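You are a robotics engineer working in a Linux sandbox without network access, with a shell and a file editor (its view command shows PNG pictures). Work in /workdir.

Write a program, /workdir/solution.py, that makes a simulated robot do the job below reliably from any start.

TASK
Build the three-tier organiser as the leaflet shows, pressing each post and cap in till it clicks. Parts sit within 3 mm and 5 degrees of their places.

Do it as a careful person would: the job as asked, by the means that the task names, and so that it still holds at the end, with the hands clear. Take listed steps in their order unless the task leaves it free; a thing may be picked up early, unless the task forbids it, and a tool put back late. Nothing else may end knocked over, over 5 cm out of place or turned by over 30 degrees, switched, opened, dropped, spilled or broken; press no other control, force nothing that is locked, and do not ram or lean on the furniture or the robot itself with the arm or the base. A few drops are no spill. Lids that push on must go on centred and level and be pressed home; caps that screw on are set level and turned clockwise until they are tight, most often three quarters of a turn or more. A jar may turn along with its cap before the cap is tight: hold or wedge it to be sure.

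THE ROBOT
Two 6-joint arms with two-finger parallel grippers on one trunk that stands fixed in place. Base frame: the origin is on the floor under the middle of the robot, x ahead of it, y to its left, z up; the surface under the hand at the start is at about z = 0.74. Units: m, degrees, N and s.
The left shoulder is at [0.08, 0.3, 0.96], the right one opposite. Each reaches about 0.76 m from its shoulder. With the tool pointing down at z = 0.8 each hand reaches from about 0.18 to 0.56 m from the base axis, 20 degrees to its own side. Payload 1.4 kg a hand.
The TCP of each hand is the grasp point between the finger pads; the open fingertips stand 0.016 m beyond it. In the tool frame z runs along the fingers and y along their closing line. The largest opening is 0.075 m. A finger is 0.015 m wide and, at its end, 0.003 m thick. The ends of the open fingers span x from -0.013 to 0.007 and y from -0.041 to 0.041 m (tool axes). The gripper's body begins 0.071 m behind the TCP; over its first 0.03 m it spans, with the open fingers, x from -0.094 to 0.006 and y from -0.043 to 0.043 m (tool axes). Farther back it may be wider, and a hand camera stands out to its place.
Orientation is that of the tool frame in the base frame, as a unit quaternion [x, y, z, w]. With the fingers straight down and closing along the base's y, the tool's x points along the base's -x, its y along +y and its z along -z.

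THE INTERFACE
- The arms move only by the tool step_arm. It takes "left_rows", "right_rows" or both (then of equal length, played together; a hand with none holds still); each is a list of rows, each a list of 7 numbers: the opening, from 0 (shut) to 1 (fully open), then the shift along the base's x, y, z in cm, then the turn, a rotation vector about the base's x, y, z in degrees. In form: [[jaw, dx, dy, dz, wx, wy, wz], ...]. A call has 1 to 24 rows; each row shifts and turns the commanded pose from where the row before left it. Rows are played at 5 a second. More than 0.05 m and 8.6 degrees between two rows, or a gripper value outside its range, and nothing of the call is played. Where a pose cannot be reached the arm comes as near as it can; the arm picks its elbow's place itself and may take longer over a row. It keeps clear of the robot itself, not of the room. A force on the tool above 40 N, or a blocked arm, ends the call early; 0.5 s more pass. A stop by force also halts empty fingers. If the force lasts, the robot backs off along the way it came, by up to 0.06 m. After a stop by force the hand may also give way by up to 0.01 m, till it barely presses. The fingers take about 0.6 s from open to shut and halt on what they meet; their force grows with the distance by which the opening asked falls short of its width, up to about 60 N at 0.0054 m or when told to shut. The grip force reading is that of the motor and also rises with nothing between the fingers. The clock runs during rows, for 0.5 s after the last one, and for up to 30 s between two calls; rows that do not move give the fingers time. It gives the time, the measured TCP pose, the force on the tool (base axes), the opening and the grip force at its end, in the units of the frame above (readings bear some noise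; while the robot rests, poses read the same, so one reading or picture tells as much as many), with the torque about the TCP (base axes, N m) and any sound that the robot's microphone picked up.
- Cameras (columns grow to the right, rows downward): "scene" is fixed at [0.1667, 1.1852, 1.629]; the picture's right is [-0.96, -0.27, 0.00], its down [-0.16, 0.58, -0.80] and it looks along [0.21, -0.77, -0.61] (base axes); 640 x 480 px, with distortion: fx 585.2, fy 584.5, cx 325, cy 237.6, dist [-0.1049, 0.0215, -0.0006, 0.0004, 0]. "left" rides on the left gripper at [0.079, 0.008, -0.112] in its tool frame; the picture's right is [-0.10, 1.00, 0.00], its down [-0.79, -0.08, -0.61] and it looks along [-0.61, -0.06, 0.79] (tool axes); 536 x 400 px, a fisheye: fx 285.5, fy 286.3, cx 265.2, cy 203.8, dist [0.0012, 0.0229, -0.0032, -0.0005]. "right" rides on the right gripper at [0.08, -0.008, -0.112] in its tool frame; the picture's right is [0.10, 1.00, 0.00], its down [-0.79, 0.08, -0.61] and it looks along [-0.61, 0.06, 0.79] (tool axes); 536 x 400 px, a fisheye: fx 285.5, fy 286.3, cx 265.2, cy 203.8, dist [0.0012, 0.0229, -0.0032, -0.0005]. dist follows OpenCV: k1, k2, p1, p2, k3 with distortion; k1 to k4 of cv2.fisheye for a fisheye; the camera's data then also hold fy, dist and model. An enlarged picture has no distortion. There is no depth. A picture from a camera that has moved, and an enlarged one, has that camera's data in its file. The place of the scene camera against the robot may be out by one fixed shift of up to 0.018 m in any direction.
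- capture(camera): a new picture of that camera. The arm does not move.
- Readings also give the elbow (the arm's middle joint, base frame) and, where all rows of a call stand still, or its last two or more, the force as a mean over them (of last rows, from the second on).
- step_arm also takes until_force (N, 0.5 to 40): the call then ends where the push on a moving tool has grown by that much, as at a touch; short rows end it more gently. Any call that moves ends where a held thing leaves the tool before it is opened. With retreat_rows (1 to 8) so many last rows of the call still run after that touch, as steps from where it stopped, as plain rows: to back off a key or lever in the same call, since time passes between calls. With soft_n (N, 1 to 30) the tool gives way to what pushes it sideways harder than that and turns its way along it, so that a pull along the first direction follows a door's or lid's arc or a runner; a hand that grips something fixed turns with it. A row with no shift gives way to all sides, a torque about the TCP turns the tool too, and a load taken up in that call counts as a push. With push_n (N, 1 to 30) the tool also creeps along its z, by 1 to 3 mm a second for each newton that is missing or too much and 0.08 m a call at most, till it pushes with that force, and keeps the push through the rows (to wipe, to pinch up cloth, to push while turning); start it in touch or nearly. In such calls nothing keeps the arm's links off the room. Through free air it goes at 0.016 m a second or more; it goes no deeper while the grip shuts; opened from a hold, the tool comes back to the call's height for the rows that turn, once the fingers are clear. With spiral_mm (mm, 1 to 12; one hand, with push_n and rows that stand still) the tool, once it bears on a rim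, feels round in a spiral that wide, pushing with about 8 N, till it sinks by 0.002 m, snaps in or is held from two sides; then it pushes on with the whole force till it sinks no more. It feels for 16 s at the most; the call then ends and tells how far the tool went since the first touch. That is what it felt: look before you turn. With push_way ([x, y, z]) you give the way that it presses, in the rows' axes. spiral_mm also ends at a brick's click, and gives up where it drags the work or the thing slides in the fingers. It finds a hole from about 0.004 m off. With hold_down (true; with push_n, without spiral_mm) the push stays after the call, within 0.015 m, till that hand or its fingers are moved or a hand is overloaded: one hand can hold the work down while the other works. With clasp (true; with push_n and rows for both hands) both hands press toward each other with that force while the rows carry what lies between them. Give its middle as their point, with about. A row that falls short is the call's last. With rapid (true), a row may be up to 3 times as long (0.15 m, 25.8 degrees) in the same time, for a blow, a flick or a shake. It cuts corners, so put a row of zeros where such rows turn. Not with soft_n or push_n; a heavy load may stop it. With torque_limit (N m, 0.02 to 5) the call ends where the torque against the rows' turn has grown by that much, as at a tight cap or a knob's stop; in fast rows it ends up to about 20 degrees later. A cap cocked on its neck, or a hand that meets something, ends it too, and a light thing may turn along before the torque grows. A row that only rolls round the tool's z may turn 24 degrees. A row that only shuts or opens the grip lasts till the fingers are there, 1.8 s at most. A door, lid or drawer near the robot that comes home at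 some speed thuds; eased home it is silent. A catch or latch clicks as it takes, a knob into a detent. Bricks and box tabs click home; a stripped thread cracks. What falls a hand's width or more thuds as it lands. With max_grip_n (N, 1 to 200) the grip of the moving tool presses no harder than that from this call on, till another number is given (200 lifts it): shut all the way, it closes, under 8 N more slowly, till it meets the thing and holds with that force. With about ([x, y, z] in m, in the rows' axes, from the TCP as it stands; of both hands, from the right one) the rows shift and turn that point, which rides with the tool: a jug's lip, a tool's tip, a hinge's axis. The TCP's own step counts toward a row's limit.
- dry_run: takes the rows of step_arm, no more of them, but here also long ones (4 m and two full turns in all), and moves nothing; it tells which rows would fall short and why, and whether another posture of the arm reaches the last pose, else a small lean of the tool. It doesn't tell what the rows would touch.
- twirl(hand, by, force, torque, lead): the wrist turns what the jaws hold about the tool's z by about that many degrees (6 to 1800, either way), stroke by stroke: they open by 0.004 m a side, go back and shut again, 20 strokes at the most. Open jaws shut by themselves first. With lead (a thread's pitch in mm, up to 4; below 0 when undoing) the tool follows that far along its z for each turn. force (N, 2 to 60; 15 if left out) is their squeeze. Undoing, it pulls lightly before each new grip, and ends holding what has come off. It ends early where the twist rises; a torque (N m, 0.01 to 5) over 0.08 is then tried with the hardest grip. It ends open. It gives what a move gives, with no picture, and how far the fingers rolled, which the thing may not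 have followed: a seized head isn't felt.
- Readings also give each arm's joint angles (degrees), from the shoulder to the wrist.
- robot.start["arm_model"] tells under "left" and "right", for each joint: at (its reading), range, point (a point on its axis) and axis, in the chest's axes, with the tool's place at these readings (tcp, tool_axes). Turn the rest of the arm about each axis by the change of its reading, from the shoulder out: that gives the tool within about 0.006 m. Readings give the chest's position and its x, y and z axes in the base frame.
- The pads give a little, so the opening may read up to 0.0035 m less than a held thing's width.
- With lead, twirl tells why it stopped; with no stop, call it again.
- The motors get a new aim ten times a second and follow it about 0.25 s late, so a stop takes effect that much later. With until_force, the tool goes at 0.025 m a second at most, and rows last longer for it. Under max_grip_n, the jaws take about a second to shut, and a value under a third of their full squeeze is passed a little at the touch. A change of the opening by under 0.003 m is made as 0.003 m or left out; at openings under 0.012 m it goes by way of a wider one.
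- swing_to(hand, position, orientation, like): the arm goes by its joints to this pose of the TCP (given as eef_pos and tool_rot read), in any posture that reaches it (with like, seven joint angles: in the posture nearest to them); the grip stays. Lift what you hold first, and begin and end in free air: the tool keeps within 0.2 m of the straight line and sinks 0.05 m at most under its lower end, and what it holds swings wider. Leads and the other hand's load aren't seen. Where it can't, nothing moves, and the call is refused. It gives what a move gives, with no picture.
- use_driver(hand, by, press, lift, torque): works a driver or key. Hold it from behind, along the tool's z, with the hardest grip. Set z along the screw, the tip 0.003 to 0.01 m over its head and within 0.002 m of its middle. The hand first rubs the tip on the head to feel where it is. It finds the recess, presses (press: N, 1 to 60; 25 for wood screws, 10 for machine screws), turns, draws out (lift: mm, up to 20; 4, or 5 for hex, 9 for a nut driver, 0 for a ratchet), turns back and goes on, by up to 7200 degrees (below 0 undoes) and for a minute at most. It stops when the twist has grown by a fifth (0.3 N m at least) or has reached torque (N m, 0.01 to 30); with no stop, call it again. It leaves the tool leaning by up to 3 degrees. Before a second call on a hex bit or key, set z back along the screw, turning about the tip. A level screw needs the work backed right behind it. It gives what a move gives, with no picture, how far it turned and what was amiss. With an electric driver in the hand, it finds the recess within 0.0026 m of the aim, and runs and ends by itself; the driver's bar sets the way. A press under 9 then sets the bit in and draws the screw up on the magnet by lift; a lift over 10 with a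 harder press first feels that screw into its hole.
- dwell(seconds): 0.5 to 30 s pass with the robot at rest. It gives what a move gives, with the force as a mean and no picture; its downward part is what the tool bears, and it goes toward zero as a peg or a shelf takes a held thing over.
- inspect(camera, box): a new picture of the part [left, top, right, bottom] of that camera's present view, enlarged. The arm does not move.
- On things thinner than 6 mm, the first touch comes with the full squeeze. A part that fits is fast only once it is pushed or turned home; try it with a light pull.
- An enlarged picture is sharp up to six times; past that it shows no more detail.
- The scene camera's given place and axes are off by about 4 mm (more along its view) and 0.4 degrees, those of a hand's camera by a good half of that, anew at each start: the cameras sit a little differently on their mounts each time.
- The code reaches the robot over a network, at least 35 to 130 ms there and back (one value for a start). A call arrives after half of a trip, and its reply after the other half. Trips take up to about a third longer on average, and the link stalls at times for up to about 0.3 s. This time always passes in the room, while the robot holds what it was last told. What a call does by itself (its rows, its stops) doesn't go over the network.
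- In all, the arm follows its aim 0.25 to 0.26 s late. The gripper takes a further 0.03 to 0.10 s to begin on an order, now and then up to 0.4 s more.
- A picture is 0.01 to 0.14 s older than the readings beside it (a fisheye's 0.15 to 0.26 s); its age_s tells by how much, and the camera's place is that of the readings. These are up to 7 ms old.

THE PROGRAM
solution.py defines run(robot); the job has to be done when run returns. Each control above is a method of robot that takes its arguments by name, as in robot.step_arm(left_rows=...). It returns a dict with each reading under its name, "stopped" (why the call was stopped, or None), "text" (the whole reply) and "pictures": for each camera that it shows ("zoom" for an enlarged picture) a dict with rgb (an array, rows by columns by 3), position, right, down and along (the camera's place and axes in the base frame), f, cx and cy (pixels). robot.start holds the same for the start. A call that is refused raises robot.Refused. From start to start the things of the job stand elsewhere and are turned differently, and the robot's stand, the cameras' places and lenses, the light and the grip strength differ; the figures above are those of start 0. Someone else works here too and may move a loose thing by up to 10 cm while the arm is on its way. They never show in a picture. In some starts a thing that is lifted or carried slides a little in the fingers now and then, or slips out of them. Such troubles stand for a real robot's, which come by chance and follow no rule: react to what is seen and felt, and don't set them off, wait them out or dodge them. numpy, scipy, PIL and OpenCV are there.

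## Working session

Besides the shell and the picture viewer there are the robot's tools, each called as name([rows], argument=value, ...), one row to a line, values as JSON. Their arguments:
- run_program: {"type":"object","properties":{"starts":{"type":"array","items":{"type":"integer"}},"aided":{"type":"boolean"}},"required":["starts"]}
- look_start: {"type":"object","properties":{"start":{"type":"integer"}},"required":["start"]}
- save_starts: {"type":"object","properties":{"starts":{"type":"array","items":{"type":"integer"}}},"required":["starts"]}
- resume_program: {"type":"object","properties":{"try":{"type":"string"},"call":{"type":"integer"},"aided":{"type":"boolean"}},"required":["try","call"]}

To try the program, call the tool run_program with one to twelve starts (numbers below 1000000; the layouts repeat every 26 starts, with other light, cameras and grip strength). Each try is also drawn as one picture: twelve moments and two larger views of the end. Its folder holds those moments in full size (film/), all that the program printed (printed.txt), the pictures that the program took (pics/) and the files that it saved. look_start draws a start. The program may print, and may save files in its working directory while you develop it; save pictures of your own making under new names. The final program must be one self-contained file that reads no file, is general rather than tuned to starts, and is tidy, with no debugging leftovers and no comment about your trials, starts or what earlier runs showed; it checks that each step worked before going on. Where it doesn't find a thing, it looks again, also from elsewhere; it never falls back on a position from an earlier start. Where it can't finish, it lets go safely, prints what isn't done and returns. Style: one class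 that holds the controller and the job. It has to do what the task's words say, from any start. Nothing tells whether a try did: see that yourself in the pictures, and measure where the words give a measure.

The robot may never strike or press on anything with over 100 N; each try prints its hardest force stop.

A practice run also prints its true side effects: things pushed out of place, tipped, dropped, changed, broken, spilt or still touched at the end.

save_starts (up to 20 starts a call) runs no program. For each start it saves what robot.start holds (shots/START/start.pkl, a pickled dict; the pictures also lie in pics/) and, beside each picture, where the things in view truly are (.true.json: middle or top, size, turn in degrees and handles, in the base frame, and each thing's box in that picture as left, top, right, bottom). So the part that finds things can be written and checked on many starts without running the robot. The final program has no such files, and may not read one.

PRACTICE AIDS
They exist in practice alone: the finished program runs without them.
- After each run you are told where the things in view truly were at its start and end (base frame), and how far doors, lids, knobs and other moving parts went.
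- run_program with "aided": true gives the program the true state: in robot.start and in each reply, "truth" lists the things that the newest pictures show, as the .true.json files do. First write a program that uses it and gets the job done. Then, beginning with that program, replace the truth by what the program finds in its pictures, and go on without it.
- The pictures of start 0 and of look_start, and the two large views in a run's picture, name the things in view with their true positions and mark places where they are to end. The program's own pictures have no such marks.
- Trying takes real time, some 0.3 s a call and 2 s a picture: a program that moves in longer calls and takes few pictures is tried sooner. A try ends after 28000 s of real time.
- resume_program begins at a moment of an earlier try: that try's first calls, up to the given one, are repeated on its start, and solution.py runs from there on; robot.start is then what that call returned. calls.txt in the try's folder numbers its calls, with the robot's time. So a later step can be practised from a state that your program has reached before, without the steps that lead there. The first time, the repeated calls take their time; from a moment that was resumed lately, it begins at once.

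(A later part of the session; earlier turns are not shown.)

```bash
cd /workdir && cat src/g_see.py
```

```text
    # ------------------------------------------------------------ seeing

    def picture(self, name):
        return self.reading["pictures"][name]

    def capture(self, hand):
        self.reading["pictures"] = self.call("capture", camera=hand)["pictures"]
        view = View(self.picture(hand))
        rows, columns = np.mgrid[:view.height, :view.width]
        view.usable[np.hypot(columns - view.centre[0], rows - view.centre[1]) > 1.08 * view.focal[0]] = 0
        self.lens[hand] = view
        return view

    def zoom(self, hand, points, margin=0.008):
        """An enlarged picture of points in the base frame; None if the camera cannot see there."""
        lens = self.lens[hand]
        points = apply(inverse(self.camera(hand)), np.reshape(points, (-1, 3)))
        pixels = lens.project(points)
        pad = lens.focal[0] * margin / np.linalg.norm(points, axis=1).min()
        size = np.array([lens.width, lens.height])
        low, high = np.clip(pixels.min(0) - pad, 0, size), np.clip(pixels.max(0) + pad, 0, size)
        if (high - low).min() < 8:
            return None
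        grow = np.maximum(70 - (high - low), 0) / 2
        box = np.r_[np.maximum(low - grow, 0), np.minimum(high + grow, size)]
        self.reading["pictures"] = self.call("inspect", camera=hand, box=[int(v) for v in box])["pictures"]
        return View(self.picture("zoom"))

    def in_the_way(self, hand, *apart_from):
        """Shapes that can hide something, with their poses in the hand's camera."""
        into = inverse(self.camera(hand))
        in_camera = inverse(self.calibration.camera_in_tool(hand))
        others = [(gripper_shape(self.reading[hand + "_opening"]), in_camera)]
        if self.held[hand] and self.held[hand] not in apart_from:
            others.append((self.held[hand].shape, in_camera @ self.held[hand].pose))
        return others + [(thing.shape, into @ thing.pose) for thing in self.things if thing not in apart_from]

    def find_fingers(self, hand):
        """Measures where the camera sits against the fingers."""
        opening = self.reading[hand + "_opening"]
        view = self.zoom(hand, apply(self.tool(hand), [[0.007, side * (opening / 2 + 0.02), z]
                                                       for side in (-1, 1) for z in (FINGERTIP, -0.035)]))
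        shape, mount = gripper_shape(opening), self.calibration.mounts[hand]
        shape.boxes = shape.boxes[:0]
        fit = Fit(view, shape, inverse(mount), spread(0.003, 0.2), 0.008, -np.ones(3))
        note("fingers", hand, round(fit.score, 2), (mount @ fit.pose)[:3, 3] * 1000)
        if fit.score > 0.5:
            self.calibration.finger_shift[hand] = (mount @ fit.pose)[:3, 3]
        return fit.score > 0.5

    def colours(self, hand, view):
        """Colour maps of a picture; the gripper and what it holds are marked as unusable."""
        for shape, pose in self.in_the_way(hand, *self.things):
            view.usable[silhouette(view, shape, pose, 0.003)] = 0
        chart = Chart(view, self.camera(hand), TABLE)
        points = Chart.points(TABLE)
        likely = chart.seen & (np.abs(points[..., 0] - 0.5) < 0.2) & (np.abs(points[..., 1]) < 0.6)
        likely = likely if likely.sum() > min(300, 0.3 * chart.seen.sum()) else chart.seen
        if likely.sum() < 50:
            return None
        table = np.zeros(view.usable.shape, bool)
        table[tuple(np.round(chart.pixels[likely]).astype(int).T[::-1])] = True
        red = np.log((view.rgb[..., 0] + 8) / (view.rgb[..., 1] + 8))
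        warm = np.percentile(red[table], 75)
        return colour_maps(view, table & (np.abs(red - warm) < 0.05))

    def all(self, kind):
        return [thing for thing in self.things if thing.kind == kind]

    def thing(self, kind):
        return next(iter(self.all(kind)), None)

    def top_tray(self):
        return [part.kind for part in [self.base] + self.built if part.kind in TRAYS][-1]

    def forget(self, thing):
        self.things.remove(thing)
        self.last_seen.append(thing.middle)

    def locate(self, hand, thing, seen):
        """Takes a thing's pose from what a hand's camera sees, and keeps the sighting for better calibrations."""
        thing.sighting = hand, self.joints(hand), seen
        thing.pose = self.camera(hand) @ seen
        return thing

    def add(self, thing):
        self.things.append(thing)
        half = np.array(FOOTPRINT[thing.kind]) / 2 if thing.kind not in LENGTH else np.zeros(2)
        self.ground += [(thing.middle + thing.pose[:3, :2] @ (half * [i, j]))[:2] for i in (-1, 1) for j in (-1, 1)]
        return thing

    def shown_share(self, hand, view, thing, twin=None):
        """How much of a thing's edges the picture can show."""
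        pose = inverse(self.camera(hand)) @ thing.pose
        shown = view.outline(thing.shape, pose, self.in_the_way(hand, thing, twin))[4].sum()
        return shown / thing.shape.edges(inverse(pose)[:3, 3])[3].sum()

    def sight_tray(self, hand, view, tray, reach):
        """Fits a tray that rests on the table and lets the calibration learn from it; tells whether it was found."""
        camera, q = self.camera(hand), self.joints(hand)
        start = inverse(camera) @ tray.pose
        distance = np.linalg.norm(start[:3, 3])
        if distance > TRAY_RANGE:
            return False
        tilt = 0.6 if self.sightings[hand] > 3 else 3.0
        fit = fit_tray(view, tray.kind, start, resting_prior(tray.pose, 0.015, 6, 0.004 * tilt, tilt), reach,
                       self.in_the_way(hand, tray), self.crown if tray is self.base and self.built else None)
        note("sight", tray.kind, round(fit.score, 2), round(fit.count), (self.camera(hand) @ fit.pose - tray.pose)[:3, 3] * 1000)
        found = camera @ fit.pose
        glimpse = fit.count > 40 and fit.score > 0.57 and apart(found, tray.pose)[0] < 0.007 and reach < 0.009
        if not glimpse and (fit.score < np.interp(distance, [0.35, 0.5], [0.48, 0.57]) or fit.count < 90):
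            return False
        if angle_between(found[:3, 2], Z) > 3 * tilt + 1:
            return False
        if not self.calibration.observe(hand, q, tray.kind, fit):
            self.calibration.place_tray(tray.kind, found)
            if not self.calibration.observe(hand, q, tray.kind, fit):
                if fit.score < 0.65 or fit.count < 250:
                    return False
                note("REMARK recalibrating", hand)
                self.calibration.loosen_arm(hand, 0.5)
                if not self.calibration.observe(hand, q, tray.kind, fit):
                    return False
        self.sightings[hand] += 1
        tray.pose, tray.doubtful = self.camera(hand) @ fit.pose, False
        return True

    def look_for_trays(self, hand, view, maps):
        for kind in TRAYS:
            if any(part.kind == kind for part in self.built) or any(t and t.kind == kind for t in self.held.values()):
                continue
            known = self.thing(kind)
            if known:
                known.pose = self.calibration.tray(kind)
                if self.shown_share(hand, view, known) < 0.4 or self.sight_tray(hand, view, known, 0.01):
                    continue
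            top = self.top_tray() if known is self.base and self.built else kind
            chart = Chart(view, self.camera(hand), TABLE + 0.015 + SEAT_HEIGHT.get(top, 0.0) * (top != kind))
            for _, x, y, yaw in chart.matches(chart.draw(maps[top]), kind, 0.3, 2, 0.07):
                tray = known or Thing(kind, None)
                before, tray.pose = tray.pose, tray_on_table(kind, x, y, yaw)
                if known:
                    tray.pose = tray_on_table(kind, x, y, yaw_of(before) + wrap(yaw - yaw_of(before), 180))
                else:
                    self.calibration.place_tray(kind, tray.pose)
                if self.sight_tray(hand, view, tray, 0.014):
                    if not known:
                        self.add(tray)
                    break
                tray.pose = before

    def look_for_holders(self, hand, view, maps):
        """The holes give a holder's place up to their pitch; its ends settle the rest."""
        camera = self.camera(hand)
        chart = Chart(view, camera, TABLE + 0.018)
        layer = chart.draw(np.maximum(maps["holder"], 0.6 * (1 - maps["bare"])))
        posts = cv2.morphologyEx(np.uint8(maps["cream"] > 0.5), cv2.MORPH_OPEN, np.ones((5, 5)))
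        clear = view.without(cv2.dilate(posts, np.ones((3, 3))))
        patch = np.array([(x, y, 0) for x in (0.008, 0.014, 0.02) for y in (-0.018, -0.012, 0.012, 0.018)])

        def ends(pose):
            return sum(side * (2 * layer - chart.seen)[Chart.cells(apply(pose, end * (0.14 * X - side * patch)))].mean()
                       for end in (-1, 1) for side in (-1, 1))

        for _, x, y, yaw in chart.matches(layer, "holder", 0.3, 3, 0.13):
            holder = Thing("holder", resting_pose("holder", "upright", x, y, yaw))
            known = next((t for t in self.all("holder") if np.linalg.norm(t.middle - holder.middle) < 0.16), None)
            if self.shown_share(hand, view, holder, known) < 0.5 or self.coverage(hand, view, maps["holder"], holder,
                                                                                 known)[0] < 0.15:
                continue

            def fitted(pose, reach):
                return Fit(clear, holder.shape, inverse(camera) @ pose, resting_prior(pose, 0.02, 6, 0.003), reach,
                           TINTS["holder"], self.in_the_way(hand, known))

            fit = max((fitted(holder.pose @ frame(None, slide * X), 0.012) for slide in (0, -0.016, 0.016)),
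                      key=lambda f: f.score)
            pose = max((camera @ fit.pose @ frame(None, i * HOLDER_PITCH * X) for i in range(-2, 3)), key=ends)
            fit = fitted(pose, 0.005)
            holder.pose = camera @ fit.pose
            bare, share = self.coverage(hand, view, maps["bare"], holder, known)
            if fit.score > 0.45 and fit.count > 45 and ends(pose) > 1.0 and bare < 0.15 and share > 0.5:
                self.locate(hand, known or self.add(holder), fit.pose)

    def coverage(self, hand, view, layer, thing, twin=None):
        """Mean of a colour map over what the picture shows of a thing, and the share that it shows."""
        into = inverse(self.camera(hand))
        mask = silhouette(view, thing.shape, into @ thing.pose)
        middle = view.project(apply(into, thing.middle))
        if len(rows) < 12 or not view.shows(middle, 8)[0]:
            return 0.0, 0.0
        pick = self.random.choice(len(rows), min(len(rows), 200), replace=False)
        rows, columns = rows[pick], columns[pick]
        points = view.rays(np.column_stack([columns, rows])) * (np.linalg.norm(apply(into, thing.middle)) - 0.012)
        shown = view.usable[rows, columns] > 0
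        for shape, pose in self.in_the_way(hand, thing, twin):
            shown &= ~shape.hides(inverse(pose)[:3, 3], apply(inverse(pose), points), 0.002)
        return (float(layer[rows[shown], columns[shown]].mean()) if shown.any() else 0.0), float(shown.mean())

    def look_for_standing_posts(self, hand, view, maps):
        camera = self.camera(hand)
        for holder in self.all("holder"):
            for hole in sorted(apply(holder.pose, HOLDER_HOLES), key=lambda p: np.linalg.norm(p - camera[:3, 3])):
                if any(t.kind in POST_LENGTH and np.linalg.norm(t.pose[:2, 3] - hole[:2]) < 0.02 for t in self.things):
                    continue
                post = Thing("long", frame(None, hole - PEG * Z))
                cream, share = self.coverage(hand, view, maps["cream"], post)
                if cream > 0.6 and share > 0.6:
                    fit = Fit(view, post.shape, inverse(camera) @ post.pose, spread([0.003, 0.003, 0.002], 1.5),
                              0.005, TINTS["cream"], self.in_the_way(hand))
                    if fit.score > 0.45:
                        self.add(self.locate(hand, post, fit.pose))

    def identify(self, hand, view, guesses):
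        """The small part, among guessed ones, that fits an enlarged picture best."""
        camera, others = self.camera(hand), self.in_the_way(hand)
        maps = self.colours(hand, view)
        best, best_score = None, 0.0
        for guess in guesses if maps else ():
            fit = fit_part(view, guess.shape, inverse(camera) @ guess.pose,
                           resting_prior(guess.pose, 0.01, 12, 0.001), 0.012, others, 1)
            self.locate(hand, guess, fit.pose)
            cream, share = self.coverage(hand, view, maps["cream"], guess)
            score = fit.score if cream > 0.4 and share > 0.6 and fit.count > 20 else 0.0
            if score > best_score:
                best, best_score = guess, score
        return best if best_score > 0.5 else None

    def look_for_loose_parts(self, hand, view, maps):
        camera = self.camera(hand)
        cream = maps["cream"].copy()
        for thing in self.things:
            if thing.kind in LENGTH or thing.kind == "cream":
                cream[silhouette(view, thing.shape, inverse(camera) @ thing.pose, 0.004)] = 0
        chart = Chart(view, camera, TABLE + 0.012)
        layer = chart.draw(cream)
        for kind in ("short", "cap"):
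            for _, x, y, yaw in chart.matches(layer, kind, 0.55, 6, 0.02 if kind == "cap" else 0.028):
                cell = Chart.cells(np.array([x, y]))
                if layer[cell] < 0.3 or self.clutter[cell] < 0 or math.hypot(*(camera[:2, 3] - [x, y])) > 0.36:
                    continue
                guesses = likenesses(kind, x, y, yaw)
                close = self.zoom(hand, apply(guesses[0].pose, [0 * Z, LENGTH[guesses[0].kind] * Z]), 0.028)
                part = close and self.identify(hand, close, guesses)
                if part and all(np.linalg.norm(t.middle - part.middle) > 0.015 for t in self.things):
                    self.add(part)
                    layer *= 1 - chart.draw(silhouette(view, part.shape, inverse(camera) @ part.pose, 0.005))

    def look(self, hand):
        """Updates the picture of the table from where the hand is."""
        view = self.capture(hand)
        maps = self.colours(hand, view)
        if not maps:
            return
        self.look_for_trays(hand, view, maps)
        if self.sightings[hand] < 2:
            return
        for thing in [t for t in self.things if t is not self.base]:
            if thing.kind in TRAYS:
                thing.pose = self.calibration.tray(thing.kind)
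            elif thing.sighting:
                thing.pose = self.calibration.camera(*thing.sighting[:2]) @ thing.sighting[2]
            bare, share = self.coverage(hand, view, maps["bare"], thing)
            if bare > 0.75 and share > 0.7:
                note("gone", thing.kind, thing.middle)
                self.forget(thing)
        self.look_for_holders(hand, view, maps)
        self.look_for_standing_posts(hand, view, maps)
        self.look_for_loose_parts(hand, view, maps)
        chart = Chart(view, self.camera(hand), TABLE)
        self.white += chart.draw(maps["white"])
        self.bare += chart.draw(np.maximum(maps["bare"], maps["cream"] * (1 - maps["white"])))
        for tray in (thing for thing in self.things if thing.kind in TRAYS):
            self.white *= site_gap(tray.pose, Chart.points(TABLE).reshape(-1, 3)).reshape(Chart.SIZE) > 0.012
        blocked = np.uint8((self.white > 0.5 + 2 * self.bare) & (Chart.points(TABLE)[..., 0] > 0.58))
        blocked = cv2.morphologyEx(cv2.morphologyEx(blocked, cv2.MORPH_OPEN, np.ones((3, 3))),
                                   cv2.MORPH_CLOSE, np.ones((15, 15)))
        self.clutter = Chart.CELL * (cv2.distanceTransform(1 - blocked, cv2.DIST_L2, 3)
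                                     - cv2.distanceTransform(blocked, cv2.DIST_L2, 3))

    def survey(self):
        """Looks over the whole table with each hand in turn."""
        for hand in HANDS[::-1]:
            self.park(OTHER[hand])
            self.set_opening(hand, 0.03)
            measured = self.find_fingers(hand)
            for outlook in OUTLOOKS:
                self.travel(hand, outlook)
                measured = measured or self.find_fingers(hand)
                self.look(hand)

    def missing(self):
        """The kinds of part of which fewer are known than are still needed."""
        needed = {kind: (1 if kind in TRAYS else 4) - sum(part.kind == kind for part in self.built) for kind in NAMES}
        return [kind for kind in NAMES if sum(not thing.doubtful for thing in self.all(kind)) < needed[kind]]

    def best_outlook(self, hand, interest):
        """A posture from which the hand's camera sees much that is of interest: worth, joints, spots seen."""
        q = self.random.uniform([-50, -15, 45, 0, 55, -100], [65, 50, 125, 0, 125, 100], (300, 6))
        q[:, 3] = 180 - q[:, 1] - q[:, 2] - self.random.uniform(-35, 30, len(q))
        height = self.calibration.tools(hand, q)[:, 2, 3] - TABLE
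        q = q[(joint_room(q) > 3) & (height > 0.1) & (height < 0.3)]
        options, lens = [(0.0, None, None)], self.lens[hand]
        for posture in q[self.clearance(hand, q, 0.02) > 0.035]:
            camera = self.calibration.camera(hand, posture)
            points, eye = apply(inverse(camera), SPOTS), camera[:3, 3]
            seen = lens.shows(lens.project(points), 25) & (points[:, 2] > 0.05)
            seen &= np.linalg.norm(SPOTS[:, :2] - eye[:2], axis=1) < min(0.3, 1.1 * (eye[2] - TABLE))
            for shape, pose in [(gripper_shape(0.02), self.calibration.tools(hand, posture)[0])] + [
                    (tray.shape, tray.pose) for tray in self.all("cream") if not tray.doubtful]:
                seen[seen] = ~shape.hides(apply(inverse(pose), eye), apply(inverse(pose), SPOTS[seen]), 0.004)
            options.append((interest @ seen, posture, seen))
        return max(options, key=lambda option: option[0])

    def search(self, looks):
        """Looks from new places, first near where things were last seen, until nothing is missing."""
        interest = np.where(np.abs(SPOTS[:, 0] - 0.47) < 0.25, 0.05, 0.015)
        for place in self.last_seen:
            interest = interest + np.exp(-(np.linalg.norm((SPOTS - place)[:, :2], axis=1) / 0.12) ** 2)
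        for _ in range(looks):
            if not self.missing():
                break
            (_, posture, seen), hand = max(((self.best_outlook(hand, interest), hand) for hand in HANDS),
                                           key=lambda option: option[0][0])
            note("search", self.missing(), hand, posture)
            if posture is not None:
                interest = interest * np.where(seen, 0.25, 1.0)
                self.park(OTHER[hand])
                self.set_opening(hand, 0.02)
                self.travel(hand, posture)
                self.look(hand)
        self.last_seen = self.last_seen if self.missing() else []
```

```bash
cd /workdir && cat src/e_world.py src/ee_grasps.py
```

```text
# ---------------------------------------------------------------- things on the table

NAMES = {"cream": "cream tray", "green": "green tray", "blue": "blue tray", "long": "long post",
         "short": "short post", "cap": "cap"}
LENGTH = {"cap": CAP_LENGTH, **POST_LENGTH}
FOOTPRINT = {"holder": (0.28, 0.056), "cap": (0.023, 0.023), "long": (0.106, 0.019), "short": (0.081, 0.019),
             **{kind: (0.185, 0.119) for kind in TRAYS}}


class Thing:
    """A rigid thing and its place in the base frame."""

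    def __init__(self, kind, pose):
        self.kind, self.pose, self.shape = kind, pose, SHAPES[kind]
        self.setbacks, self.sighting, self.doubtful, self.vetted = [], None, False, False

    @property
    def middle(self):
        return apply(self.pose, LENGTH.get(self.kind, TRAY_HEIGHT) / 2 * Z)

    @property
    def attitude(self):
        up = self.pose[2, 2]
        return "upright" if up > 0.8 else "inverted" if up < -0.8 else "lying"

    def come_to_rest(self):
        """Takes the pose that the part falls into when it is let go over the table."""
        heading = self.pose @ frame(spin(Y, -90)) if self.attitude == "lying" else self.pose
        self.pose = resting_pose(self.kind, self.attitude, *self.middle[:2], yaw_of(heading))


def resting_pose(kind, attitude, x, y, yaw, floor=TABLE):
    """A part at rest with its middle over (x, y); a lying one points its top towards yaw."""
    if kind in TRAYS:
        return tray_on_table(kind, x, y, yaw)
    if kind == "holder" or attitude == "upright":
        return frame(spin(Z, yaw), (x, y, floor))
    if attitude == "inverted":
        return frame(spin(Z, yaw) @ spin(Y, 180), (x, y, floor + LENGTH[kind]))
    slope, height = {"cap": (0.0, KNOB_RADIUS), "short": (1.4, 0.0102), "long": (1.0, 0.0102)}[kind]
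    rotation = spin(Z, yaw) @ spin(Y, 90 - slope)
    return frame(rotation, np.array([x, y, floor + height]) - rotation @ Z * LENGTH[kind] / 2)


def likenesses(kind, x, y, yaw):
    """The resting parts that a cap-like or post-like patch may turn out to be."""
    if kind == "cap":
        options = [("cap", "upright", 0), ("cap", "inverted", 0)]
        options += [("cap", "lying", yaw + heading) for heading in range(0, 360, 45)]
    else:
        options = [(post, "lying", yaw + flip) for post in POST_LENGTH for flip in (0, 180)]
    return [Thing(name, resting_pose(name, attitude, x, y, heading)) for name, attitude, heading in options]


def site_gap(site, points):
    """How far points are, seen from above, from a tray at the building site."""
    local = np.abs(apply(inverse(site), points)[:, :2]) - SOCKETS[0, :2] - KNOB_RADIUS
    return np.linalg.norm(np.maximum(local, 0), axis=1)


def resting_prior(pose, shift, yaw, height=0.002, tilt=0.7):
    """Information about a resting thing's pose: freer across the table than up from it."""
    axes = np.kron(np.eye(2), pose[:3, :3])
    return axes.T @ spread([shift, shift, height], [tilt, tilt, yaw]) @ axes


def held_prior(pose, shift, degrees):
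    """Information about a held thing's pose, for standard deviations along and about the tool's axes."""
    rotation = pose[:3, :3]
    axes = np.block([[rotation, np.cross(np.eye(3), pose[:3, 3]) @ rotation], [np.zeros((3, 3)), rotation]])
    return axes.T @ spread(shift, degrees) @ axes


def silhouette(view, shape, pose, grow=0.0):
    """The pixels that a shape covers, for its pose in the camera's frame."""
    mask = np.zeros((view.height, view.width), np.uint8)
    angles = np.linspace(0, 2 * math.pi, 16, endpoint=False)
    ring = np.column_stack([np.cos(angles), np.sin(angles), 0 * angles])
    hulls = [np.vstack([[x, y, z0 - grow] + (r0 + grow) * ring, [x, y, z1 + grow] + (r1 + grow) * ring])
             for x, y, z0, r0, z1, r1 in shape.flanks]
    for box in shape.boxes:
        axes = [np.linspace(a - grow, b + grow, 2 + int((b - a) / 0.03)) for a, b in zip(box[:3], box[3:])]
        hulls.append(np.stack(np.meshgrid(*axes), -1).reshape(-1, 3))
    for hull in hulls:
        points = apply(pose, hull)
        points = points[points[:, 2] > 0.01]
        if len(points) > 2:
            pixels = np.clip(view.project(points), -3000, 3000)
            cv2.fillConvexPoly(mask, cv2.convexHull(np.round(pixels * 8).astype(np.int32)), 1, shift=3)
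    return mask > 0


def colour_maps(view, table):
    """How much each pixel looks like each kind of thing (0 to 1), judged against the table's pixels."""
    tone = cv2.GaussianBlur(np.log(view.rgb + 8.0), (0, 0), 0.8)
    tone -= np.median(tone[table], axis=0)
    green, blue, light = tone[..., 1] - tone[..., 0], tone[..., 2] - tone[..., 1], tone[..., 1]

    def ramp(value, low, high):
        return np.clip((value - low) / (high - low), 0, 1)

    pale = ramp(green, 0.34, 0.26) * ramp(light, -0.4, -0.2)
    maps = {"green": ramp(green, 0.22, 0.36) * ramp(blue, 0.2, 0.1),
            "blue": ramp(green, 0.22, 0.36) * ramp(blue, 0.18, 0.3),
            "holder": ramp(blue, -0.04, -0.12) * ramp(green, 0.09, 0.05) * ramp(light, -0.2, 0.1),
            "white": ramp(blue, 0.1, 0.16) * ramp(green, 0.04, 0.09) * pale,
            "cream": ramp(green / 0.1 + light / 0.45, 0.7, 1.4) * ramp(blue, -0.17, -0.1) * pale}
    maps["bare"] = ramp(np.abs(green), 0.07, 0.04) * ramp(np.abs(blue), 0.1, 0.06) * (1 - maps["cream"])
    return maps


class Chart:
    """A map of the table seen from above; rows run along x."""

    CELL = 0.003
    CORNER = np.array([0.12, -0.84])
    SIZE = (290, 540)

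    @classmethod
    def points(cls, height):
        x, y = np.meshgrid(*(c + cls.CELL * np.arange(n) for c, n in zip(cls.CORNER, cls.SIZE)), indexing="ij")
        return np.stack([x, y, np.full(cls.SIZE, height)], -1)

    @classmethod
    def cells(cls, points):
        index = np.round((points[..., :2] - cls.CORNER) / cls.CELL).astype(int)
        return np.clip(index[..., 0], 0, cls.SIZE[0] - 1), np.clip(index[..., 1], 0, cls.SIZE[1] - 1)

    def __init__(self, view, camera, height):
        points = apply(inverse(camera), self.points(height).reshape(-1, 3))
        pixels = view.project(points)
        steep = np.linalg.norm(points, axis=1) < 2.6 * (camera[2, 3] - height)
        self.seen = (view.shows(pixels, 4) & (points[:, 2] > 0.02) & steep).reshape(self.SIZE)
        self.pixels = pixels.reshape(*self.SIZE, 2).astype(np.float32)

    def draw(self, image):
        return cv2.remap(np.float32(image), self.pixels, None, cv2.INTER_LINEAR) * self.seen

    def matches(self, layer, kind, least, most, spacing):
        """Places (score, x, y, yaw) where the layer holds a patch of the thing's footprint and little around it."""
        length, width = FOOTPRINT[kind]
        rim = 0.009 if kind in LENGTH else 0.021
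        half = int((math.hypot(length, width) / 2 + rim) / self.CELL) + 2
        x, y = np.mgrid[-half:half + 1, -half:half + 1] * self.CELL
        signed = np.float32(2 * layer - self.seen)
        best, heading = np.full(self.SIZE, -1.0, np.float32), np.zeros(self.SIZE)
        for yaw in (0,) if kind == "cap" else range(0, 180, 10 if kind in TRAYS else 6):
            c, s = math.cos(math.radians(yaw)), math.sin(math.radians(yaw))
            out = (np.hypot(x, y) - width / 2 if kind == "cap" else
                   np.maximum(np.abs(c * x + s * y) - length / 2, np.abs(c * y - s * x) - width / 2))
            inside, around = out < 0, (out > 0.005) & (out < 0.005 + rim)
            score = cv2.filter2D(signed, -1, np.float32(inside / inside.sum() - around / around.sum()) / 2,
                                 borderType=cv2.BORDER_CONSTANT)
            heading[score > best] = yaw
            best = np.maximum(best, score)
        found = []
        while len(found) < most and best.max() > least:
            i, j = np.unravel_index(best.argmax(), self.SIZE)
            found.append((float(best[i, j]), *(self.CORNER + self.CELL * np.array([i, j])), heading[i, j]))
            cv2.circle(best, (int(j), int(i)), int(spacing / self.CELL), -1.0, -1)
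        return found


def fit_tray(view, kind, start, prior, reach, others=(), shape=None):
    """Fits a tray, and tries the neighbouring rows of holes in case it has locked on the wrong one."""
    tint = None if shape else TINTS[kind]
    shape = shape or SHAPES[kind]
    best = Fit(view, shape, start, prior, reach, tint, others)
    for _ in range(2 if reach > 0.005 else 0):
        if best.score > 0.6:
            break
        tries = [Fit(view, shape, nudged(best.pose, np.array([i * GRID[0], j * GRID[1], 0, 0, 0, 0])), prior,
                     0.005, tint, others, start) for i in (-1, 0, 1) for j in (-1, 0, 1) if i or j]
        best = max([best] + tries, key=lambda fit: fit.score)
    return best


# ---------------------------------------------------------------- ways to take a part

class Grasp:
    """A pose of the tool in a part's frame; only a firm grasp is good enough to build with."""

    def __init__(self, pose, width, opening, cost, firm=True):
        self.pose, self.width, self.opening, self.cost, self.firm = pose, width, opening, cost, firm


class Move:
    """One hand takes a part by a grasp and sets it down; pick and place are the tool's poses."""

    def __init__(self, hand, part, grasp, pick, place, cost, building=False):
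        self.hand, self.part, self.grasp, self.pick, self.place = hand, part, grasp, pick, place
        self.cost, self.building = cost, building


def leaning(lean, point, way, bite):
    """The tool over a point, leaning in the x-z plane, with its fingertips that far past the point along a way."""
    rotation = spin(Y, 180 + lean)
    tips = np.array([[0.007, 0, FINGERTIP], [-0.005, 0, FINGERTIP]]) @ rotation.T
    depth = ((tips @ way).max() - bite) / (rotation[:, 2] @ way)
    return frame(rotation, np.asarray(point) - depth * rotation[:, 2])


POST_BITES = ((0.011, 0.034, 0.0), (0.007, 0.034, 0.3), (0.007, 0.027, 0.8), (0.005, 0.027, 1.5),
              (0.003, 0.027, 3.0), (0.004, 0.023, 4.0))


def post_grasps(kind):
    """With a positive lean the post's top points to the camera's side, where its collar is clear of the fingers.
    The last grasps take a post askew by its end, to fetch it from the edge of the arm's reach."""
    below_collar = POST_LENGTH[kind] - TOP_PEG - COLLAR
    grasps = []
    for lean in (35, 42, 48, 54, 60, 68, 78, 90, 105, 120, 130, -52, -60, -68, -78, -90, -105, -120, -128):
        across = -np.sign(lean) * X
        heights = [below_collar - 0.016 if 0 < lean < 80 else PEG + 0.022]
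        heights += [PEG + 0.009, below_collar - 0.009] if abs(lean) in (90, 68, 105) else []
        for height, (bite, opening, extra) in itertools.product(heights, POST_BITES):
            cost = extra + min(((abs(lean) - 52) / 15) ** 2, 1.3) + (lean < 0) + 0.5 * (height != heights[0])
            grasps.append(Grasp(leaning(lean, height * Z, across, bite), 2 * BODY_RADIUS, opening, cost,
                                bite > 0.006 and abs(lean) < 70 and height == heights[0]))
    for lean, swing in itertools.product((38, 45, -135, -142), (0, -14, 14, -28, 28)):
        end = frame(spin(X, swing), (below_collar - 0.006 if lean > 0 else PEG + 0.007) * Z)
        grasps.append(Grasp(end @ leaning(lean, 0 * Z, -np.sign(lean) * X, 0.006), 0.022 + abs(swing) / 4000, 0.038,
                            3.0 + abs(swing) / 7, False))
    return grasps


def cap_grasps():
    grasps = []
    middle = (CAP_PEG + 0.006) * Z
    for lean in (0, 12, 24, 34, 42, 50, 58, 90, 132, 137, 150, 180, -12, -24, -34, -44, -54, -90, -145, -150):
        steep = abs(abs(lean) - 90) > 42
        way = -Z * np.sign(90 - abs(lean)) if steep else -np.sign(lean) * X
        pose = leaning(lean, middle, way, 0.005 if abs(lean) < 48 else 0.007)
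        grasps += [Grasp(pose, 2 * KNOB_RADIUS, opening, (lean / 40) ** 2 / 2 + extra, abs(lean) < 60)
                   for opening, extra in ((0.038, 0.0), (0.029, 1.5))]
    return grasps


def tray_grasps():
    """Grasps of a wall, one finger inside the tray; and of a socket from outside, to fetch a tray from afar."""
    grasps = []
    for yaw, wall, spots in ((0, WALLS[1] * Y, (0, 0.02, 0.04, 0.058)), (90, WALLS[0] * X, (0, 0.012, 0.025))):
        for spot in {*spots, *(-s for s in spots)}:
            for flip in (0, 180):
                for lean in (0, 12, 24, 34, 42, 50, -12, -24):
                    floor = FLOOR + (0.006 if abs(lean) < 30 else 0.009)
                    pose = leaning(lean, [spot, 0, WALL_HEIGHT - 0.006], -Z, WALL_HEIGHT - 0.006 - floor)
                    cost = (lean / 35) ** 2 + abs(spot) * 15 + (0.4 if yaw else 0.0)
                    grasps.append(Grasp(frame(spin(Z, yaw + flip), wall) @ pose, WALL, 0.022, cost))
    for socket, inward in zip(SOCKETS[:2], (-135, -45)):
        for swing, lean in itertools.product((0, -12, 12), (-41, -46, -51)):
            pose = frame(spin(Z, inward + swing), socket) @ leaning(lean, 0.017 * Z, X, 0.005 if swing else 0.0065)
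            grasps.append(Grasp(pose, 2 * KNOB_RADIUS, 0.036, 2.5 + abs(swing) / 15, False))
    return grasps


GRASPS = {"cap": cap_grasps(), **{kind: post_grasps(kind) for kind in POST_LENGTH},
          **dict.fromkeys(TRAYS, tray_grasps())}


def symmetries(kind):
    """The turns about its axis that leave a part as it was."""
    angles = np.radians([0, 180] if kind in TRAYS else np.arange(0, 360, 9))
    return frames(spins(Z, angles), np.zeros(3))


def outlooks(kind, tools, middle):
    """For tool poses that hold a part on its seat, those from which the camera sees the seat past the part."""
    closing = tools[:, :3, 1]
    inward = unit(((middle - tools[:, :3, 3]) * closing).sum(1)[:, None] * closing * [1, 1, 0])
    return frames(tools[:, :3, :3], tools[:, :3, 3] + 0.039 * Z + (0.07 * inward if kind in TRAYS else 0.0))


def strain(q):
    """How awkward postures are; those at the joints' limits are ruled out."""
    room = joint_room(q)
    cost = (np.maximum(12 - room, 0) / 8) ** 2 + ((q[:, 4] - 90) / 70) ** 2 + (q[:, 5] / 200) ** 2
    return np.where(room > 1, cost + (np.maximum(60 - q[:, 2], 0) / 35) ** 2, np.inf)
```

```bash
cd /workdir && cat dev.py devtail.py build.py; cat st.sh nt.sh; cat t31.py; ls runs | tail -30
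```

```text
import glob,pickle,json,time,sys,os
_src=''.join(open(_f).read() for _f in sorted(glob.glob('/workdir/src/*.py')))+open('/workdir/devtail.py').read()
open('/workdir/_all.py','w').write(_src);exec(compile(_src,'/workdir/_all.py','exec'))
from mont import mont
def draw(v,items,scale=1,img=None):
    im=cv2.resize(v.rgb.astype(np.uint8),None,fx=scale,fy=scale,interpolation=cv2.INTER_CUBIC) if img is None else img
    for it in items:
        _,px,n,s,w=v.outline(it[0],it[1],it[3] if len(it)>3 else ())
        for p in px: cv2.circle(im,tuple(np.round(((p+0.5)*scale-0.5)*16).astype(int)),10,it[2] if len(it)>2 else (255,0,0),-1,cv2.LINE_AA,4)
    return im
def true_pose(t):
    k=KIND[t['name']]
    R=spin(Z,t['yaw'])@spin(Y,t['tilt'])
    off={'cream':0.011,'green':0.015,'blue':0.015,'long':0.053,'short':0.0405,'cap':0.0135,'holder':0.0105}[k]
    return k,frame(R,np.array(t['centre'])-R@Z*off)
def loadpic(f):
    j=json.load(open(f[:-4]+'.json')); j['rgb']=cv2.imread(f)[:,:,::-1]; return View(j)
def rundir(r):
    a,_,b=str(r).partition(':'); return glob.glob(f'/workdir/runs/{int(a):03d}_start{b or "*"}')[0]
def loadlog(r):
    out={}
    with open(rundir(r)+'/log.pkl','rb') as f:
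        while True:
            try: n,name,kw,s=pickle.load(f)
            except EOFError: return out
            out[n]=(name,kw,s)
def decoded(s):
    s=dict(s); s['pictures']={k:{**p,'rgb':cv2.imdecode(p['png'],1)} for k,p in s['pictures'].items()}; return s
class Ended(BaseException): pass
class Replay:
    """Gives back the logged replies, as long as the same calls are made."""
    class Refused(Exception): pass
    def __init__(self,r,n=None):
        self.log=loadlog(r); self.n=min(self.log) if n is None else n; self.start=decoded(self.log[self.n][2])
    def __getattr__(self,name):
        def call(**kw):
            self.n+=1
            if self.n not in self.log or self.log[self.n][0]!=name: raise Ended(self.n,name)
            return decoded(self.log[self.n][2])
        return call
def note(*a): pass
def replay(r,n=None):
    if n is None: return Organiser(Replay(r))
    o=Organiser.__new__(Organiser); o.robot=Replay(r,n); restore(o,rundir(r)+f'/ck_{n:04d}.pkl'); return o
def at(r,n,log=None,ck=None):
    """Organiser from the last checkpoint (or ck), with the readings of call n; returns it and that call's picture."""
    log=log or loadlog(r)
    cks=sorted(glob.glob(rundir(r)+'/ck_*.pkl')); early=[c for c in cks if int(c[-8:-4])<n]
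    o=Organiser.__new__(Organiser); restore(o,ck or (early[-1] if early else cks[0])); o.robot=None
    for i in sorted(log):
        if i<=n: o.reading.update({k:v for k,v in log[i][2].items() if k!='pictures'})
    p=decoded(log[n][2])['pictures']
    return o,(View(list(p.values())[0]) if p else None)
class Pictures:
    """Serves the logged pictures of one posture; zooms that were not taken are made from the wide picture."""
    class Refused(Exception): pass
    def __init__(self,log): self.log=log; self.start=decoded(log[min(log)][2]); self.n=0; self.zooms=0; self.made=0
    def capture(self,camera): return decoded(self.log[self.n][2])
    def inspect(self,camera,box):
        self.zooms+=1; n=self.n+1; best=(1e9,None); box=np.array(box)
        while n in self.log and self.log[n][0]=='inspect':
            b=np.array(self.log[n][1]['box']); d=np.abs((b[:2]+b[2:]-box[:2]-box[2:])/2).max()
            if d<best[0]: best=(d,n)
            n+=1
        if best[0]<14: return decoded(self.log[best[1]][2])
        self.made+=1
        p=decoded(self.log[self.n][2])['pictures'][camera]; v=View(p)
        r=v.rays([box[[0,1]],box[[2,1]],box[[2,3]],box[[0,3]]]); xy=r[:,:2]/np.maximum(r[:,2:],0.2); lo,hi=xy.min(0),xy.max(0); f=536/(hi-lo).max(); c=268-f*(lo+hi)/2
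        yy,xx=np.mgrid[:536,:536]; px=v.project(np.column_stack([(xx.ravel()-c[0])/f,(yy.ravel()-c[1])/f,np.ones(536*536)])).reshape(536,536,2)
        q={k:p[k] for k in('position','right','down','along')}; q.update(f=f,cx=c[0],cy=c[1],rgb=cv2.remap(p['rgb'],np.float32(px),None,cv2.INTER_CUBIC))
        return {'pictures':{'zoom':q}}
def resurvey(r,most=18,each=None):
    log=loadlog(r); o=Organiser(Pictures(log)); k=0; done=set()
    for n,(name,kw,s) in log.items():
        if name=='step_arm':
            hand='left' if 'left_rows' in kw else 'right'; before=o.read_joints(hand)
            o.reading.update({a:b for a,b in s.items() if a!='pictures'}); o.play[hand]=np.clip(o.play[hand]+o.read_joints(hand)-before,-PLAY,PLAY)
            if hand not in done: done.add(hand); o.robot.n=n; o.find_fingers(hand)
        if name=='capture':
            o.robot.n=n; o.look(kw['camera']); k+=1
            if each: each(o,kw['camera'],n)
            if k>=most: break
    o.base=o.thing('cream'); return o


# ================= development harness (not part of the final program)
import pickle, os, time, traceback, json
np.set_printoptions(precision=2, suppress=True, linewidth=170)
KIND={'small cream tray':'cream','small green tray':'green','small blue tray':'blue','long post':'long','short post':'short','post cap':'cap','post holder':'holder'}
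def note(*a):
    with open('notes.txt','a') as f: print(*a,file=f)
def strip(r):
    r=dict(r); r['pictures']={k:{a:b for a,b in p.items() if a!='rgb'} for k,p in r.get('pictures',{}).items()}; return r
class Recorder:
    def __init__(self, robot, n=0):
        self.robot, self.start, self.Refused, self.n = robot, robot.start, robot.Refused, n
        self.file=open('log.pkl','wb'); self.truth=robot.start.get('truth'); self.wait=0
        self.put('start',{},robot.start)
    def put(self,name,kw,r):
        s=strip(r)
        for k,p in r.get('pictures',{}).items(): s['pictures'][k]['png']=cv2.imencode('.png',np.ascontiguousarray(p['rgb']),[cv2.IMWRITE_PNG_COMPRESSION,1])[1]
        pickle.dump((self.n,name,kw,s),self.file); self.file.flush()
    def __getattr__(self,name):
        def call(**kw):
            t=time.time(); r=getattr(self.robot,name)(**kw); self.n+=1; self.wait+=time.time()-t
            if r.get('truth'): self.truth=r['truth']
            self.put(name,kw,r); return r
        return call
def checkpoint(o,label):
    if not isinstance(o.robot,Recorder): return
    d={k:v for k,v in o.__dict__.items() if k!='robot'}; d['reading']=strip(d['reading'])
    d['lens']={h:lean(v) for h,v in d['lens'].items()}
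    class P(pickle.Pickler):
        def reducer_override(s,obj):
            if type(obj).__name__ in ('Thing','Shape','View','Calibration','Move','Grasp','Friction'): return (dict,({'__cls':type(obj).__name__},),None,None,iter(obj.__dict__.items()))
            return NotImplemented
    with open(f'ck_{o.robot.n:04d}.pkl','wb') as f: P(f).dump(d)
    note(f'[ck {o.robot.n} t={o.reading["clock"]:.0f}]',label)
def lean(v):
    w=View.__new__(View); w.__dict__={k:x for k,x in v.__dict__.items() if k not in('rgb','tone','usable')}; return w
def revive(x,memo):
    if id(x) in memo: return memo[id(x)]
    if isinstance(x,dict):
        if '__cls' in x:
            c=globals()[x['__cls']]; o=memo[id(x)]=c.__new__(c); o.__dict__={k:revive(v,memo) for k,v in x.items() if k!='__cls'}; return o
        return {k:revive(v,memo) for k,v in x.items()}
    if isinstance(x,(list,tuple)): return type(x)(revive(v,memo) for v in x)
    return x
def restore(o,path):
    raw=pickle.load(open(path,'rb')); o.__dict__.update(dict(slack=0.0)); o.__dict__.update(revive(raw,{}))
    for v in o.lens.values(): v.usable=np.ones((v.height,v.width),np.uint8)
    for t in o.things+[t for t in o.held.values() if t]:
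        [t.__dict__.setdefault(k,v) for k,v in Thing(t.kind,None).__dict__.items()]
        if t is not o.base: t.shape=SHAPES[t.kind]
def begin(robot):
    """Organiser, restored from /workdir/resume.txt when this is a resumed try."""
    if robot.start['clock']>0:
        path=open('/workdir/resume.txt').read().strip(); o=Organiser.__new__(Organiser)
        o.robot=Recorder(robot,int(path[-8:-4])); restore(o,path); o.reading.update({k:v for k,v in robot.start.items() if k!='pictures'}); return o,True
    return Organiser(Recorder(robot)),False
def layout_truth():
    s=int(os.getcwd().split('start')[-1].split('_')[0])%26; out={}
    for c in ('scene','left','right'):
        for t in json.load(open(f'/workdir/shots/{s}/pics/000_{c}.true.json'))['things']: out[(t['name'],tuple(t['centre']))]=t
    return list(out.values())
def compare(o,truth):
    left=list(o.things); line=[]
    for t in truth:
        k=KIND.get(t['name'])
        if not k: continue
        c=np.array(t['centre']); m=min([x for x in left if x.kind==k],key=lambda x:np.linalg.norm(x.middle[:2]-c[:2]),default=None)
        if m is None or np.linalg.norm(m.middle[:2]-c[:2])>0.03: line.append(f'MISSING {k}{c}'); continue
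        left.remove(m); e=np.linalg.norm(m.middle[:2]-c[:2])*1000
        ax=spin(Z,t['yaw'])@spin(Y,t['tilt'])
        a=angle_between(ax[:,2],m.pose[:3,2]) if k in LENGTH else abs(wrap(yaw_of(m.pose)-t['yaw'],180))
        line.append(f'{k[0:2]}{e:.0f}'+(f'/ANGLE{a:.0f}' if a>5 else ''))
    print(' '.join(line),'| extra:',[(x.kind,x.attitude,x.middle[:2].round(2).tolist()) for x in left if x.kind!='holder'])
def status(o,hand,label=''):
    T,pl,ax=arm_chain(hand,o.read_joints(hand)); F=np.array(o.reading[hand+'_force']); M=np.array(o.reading[hand+'_moment'])
    tau=(np.cross(ax[0],T[0,:3,3]-pl[0])@F)+ax[0]@M
    extra=[l for l in o.reading['text'].split('\n') if not l.startswith(('left','right','chest','clock'))]
    note(label,'p',(o.tool(hand)[:3,3]*1000).round(1),'F',F,*extra)
def remark(o):
    extra=[l for l in o.reading['text'].split('\n') if not l.startswith(('left_','right_','left joints','right joints','chest','clock','stops so far')) and l.strip() and 'heard: snap'!=l.strip()]
    if extra: note('REMARK',getattr(o.robot,'n',0),*extra)
def show(o,m):
    if not m: return 'none'
    g=m.grasp; up=inverse(g.pose)[:3,2]
    return f'{"BUILD" if m.building else "shift"} {m.part.kind} {m.hand} cost {m.cost:.1f} beta {np.degrees(np.arctan2(up[0],-up[2])):.0f} pick {o.calibration.solve(m.hand,m.pick[None])[0].round()} place {o.calibration.solve(m.hand,m.place[None])[0].round()}'
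def audit(o,hand,part):
    """estimated against true place of the held part, relative to the cream tray (aided runs)"""
    T=o.robot.__dict__.get('truth')
    if not T: return
    T=T['things'] if isinstance(T,dict) else T
    est=apply(o.tool(hand)@part.pose,(LENGTH.get(part.kind,0.03)/2)*Z)-apply(o.base.pose,0.011*Z)
    c=[t for t in T if KIND.get(t['name'])=='cream']; p=[t for t in T if KIND.get(t['name'])==part.kind]
    if not c or not p: return
    rel=[(np.array(t['centre'])-c[0]['centre'],t) for t in p]; r,t=min(rel,key=lambda x:np.linalg.norm(x[0]-est))
    note('audit true-est',((r-est)*1000).round(1),'tilt',t['tilt'])
import glob,sys,re
s=''.join(open(f).read() for f in sorted(glob.glob('/workdir/src/*.py')))
if len(sys.argv)>1: s+=open('/workdir/devtail.py').read()+'\n'+open(sys.argv[1]).read()
else: s=re.sub(r'(?m)^ +(note|status|audit|checkpoint|remark)\(.*\n','',s)
open('/workdir/solution.py','w').write(s); compile(s,'solution.py','exec')
#!/bin/bash
# st.sh RUN : troubles per start
for d in /workdir/runs/$(printf %03d $1)_start*; do echo "${d##*start}: $(grep -E '^(TROUBLE|MISSED|REMARK [a-z]|gone|Traceback)' $d/notes.txt | cut -c1-90 | sed 's/TROUBLE //' | sort | uniq -c | tr -s ' ' | tr '\n' ';') searches $(grep -c ^search $d/notes.txt) moves $(grep -c ^move $d/notes.txt)"; done
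#!/bin/bash
a=${1%%:*}; b=${1#*:}; [ "$a" = "$1" ] && b='*'
d=$(ls -d /workdir/runs/$(printf %03d $a)_start$b)
grep -v -E "^(relocate|sight|load|settled|width|down|[0-9]+\.0 .*\]$)" $d/notes.txt | cut -c1-140 | tail -${2:-70}; echo ...; tail -${3:-6} $d/notes.txt
# joint readings and commanded joints per call: t31.py RUN:START hand from to
from dev import *
r,hand,a,b=sys.argv[1],sys.argv[2],int(sys.argv[3]),int(sys.argv[4]); log=loadlog(r)
s=log[min(log)][2]; P=lambda s: frame(Rotation.from_quat(s[hand+'_tool_rot']).as_matrix(),s[hand+'_eef_pos']); c=P(s)
for n,(name,kw,s) in log.items():
    if name!='step_arm' or hand+'_rows' not in kw: continue
    for row in kw[hand+'_rows']: c=frame(turn(np.radians(row[4:]))@c[:3,:3],c[:3,3]+np.array(row[1:4])/100)
    if a<=n<=b:
        extra=[l for l in s['text'].split('\n') if not l.startswith(('left_','right_','chest','clock','left joints','right joints','stops so')) and l.strip()]
        print(n,len(kw[hand+'_rows']),s['clock'],'q',np.delete(s[hand+'_joint angles'],2),'lead',(arm_solve(hand,c)[0]-np.delete(s[hand+'_joint angles'],2)).round(1),'F',s[hand+'_force'],round(s[hand+'_opening']*1000,1),*[e[:100] for e in extra])
    if s['stopped']: c=P(s)
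022_start20
022_start5
023_start28
023_start29
023_start30
023_start32
023_start33
023_start34
023_start35
023_start36
023_start37
023_start38
023_start39
024_start27
025_start40
025_start41
025_start42
025_start44
026_start28
026_start31
026_start36
026_start39
026_start43
026_start45
026_start46
026_start47
026_start48
026_start49
026_start50
026_start51
```

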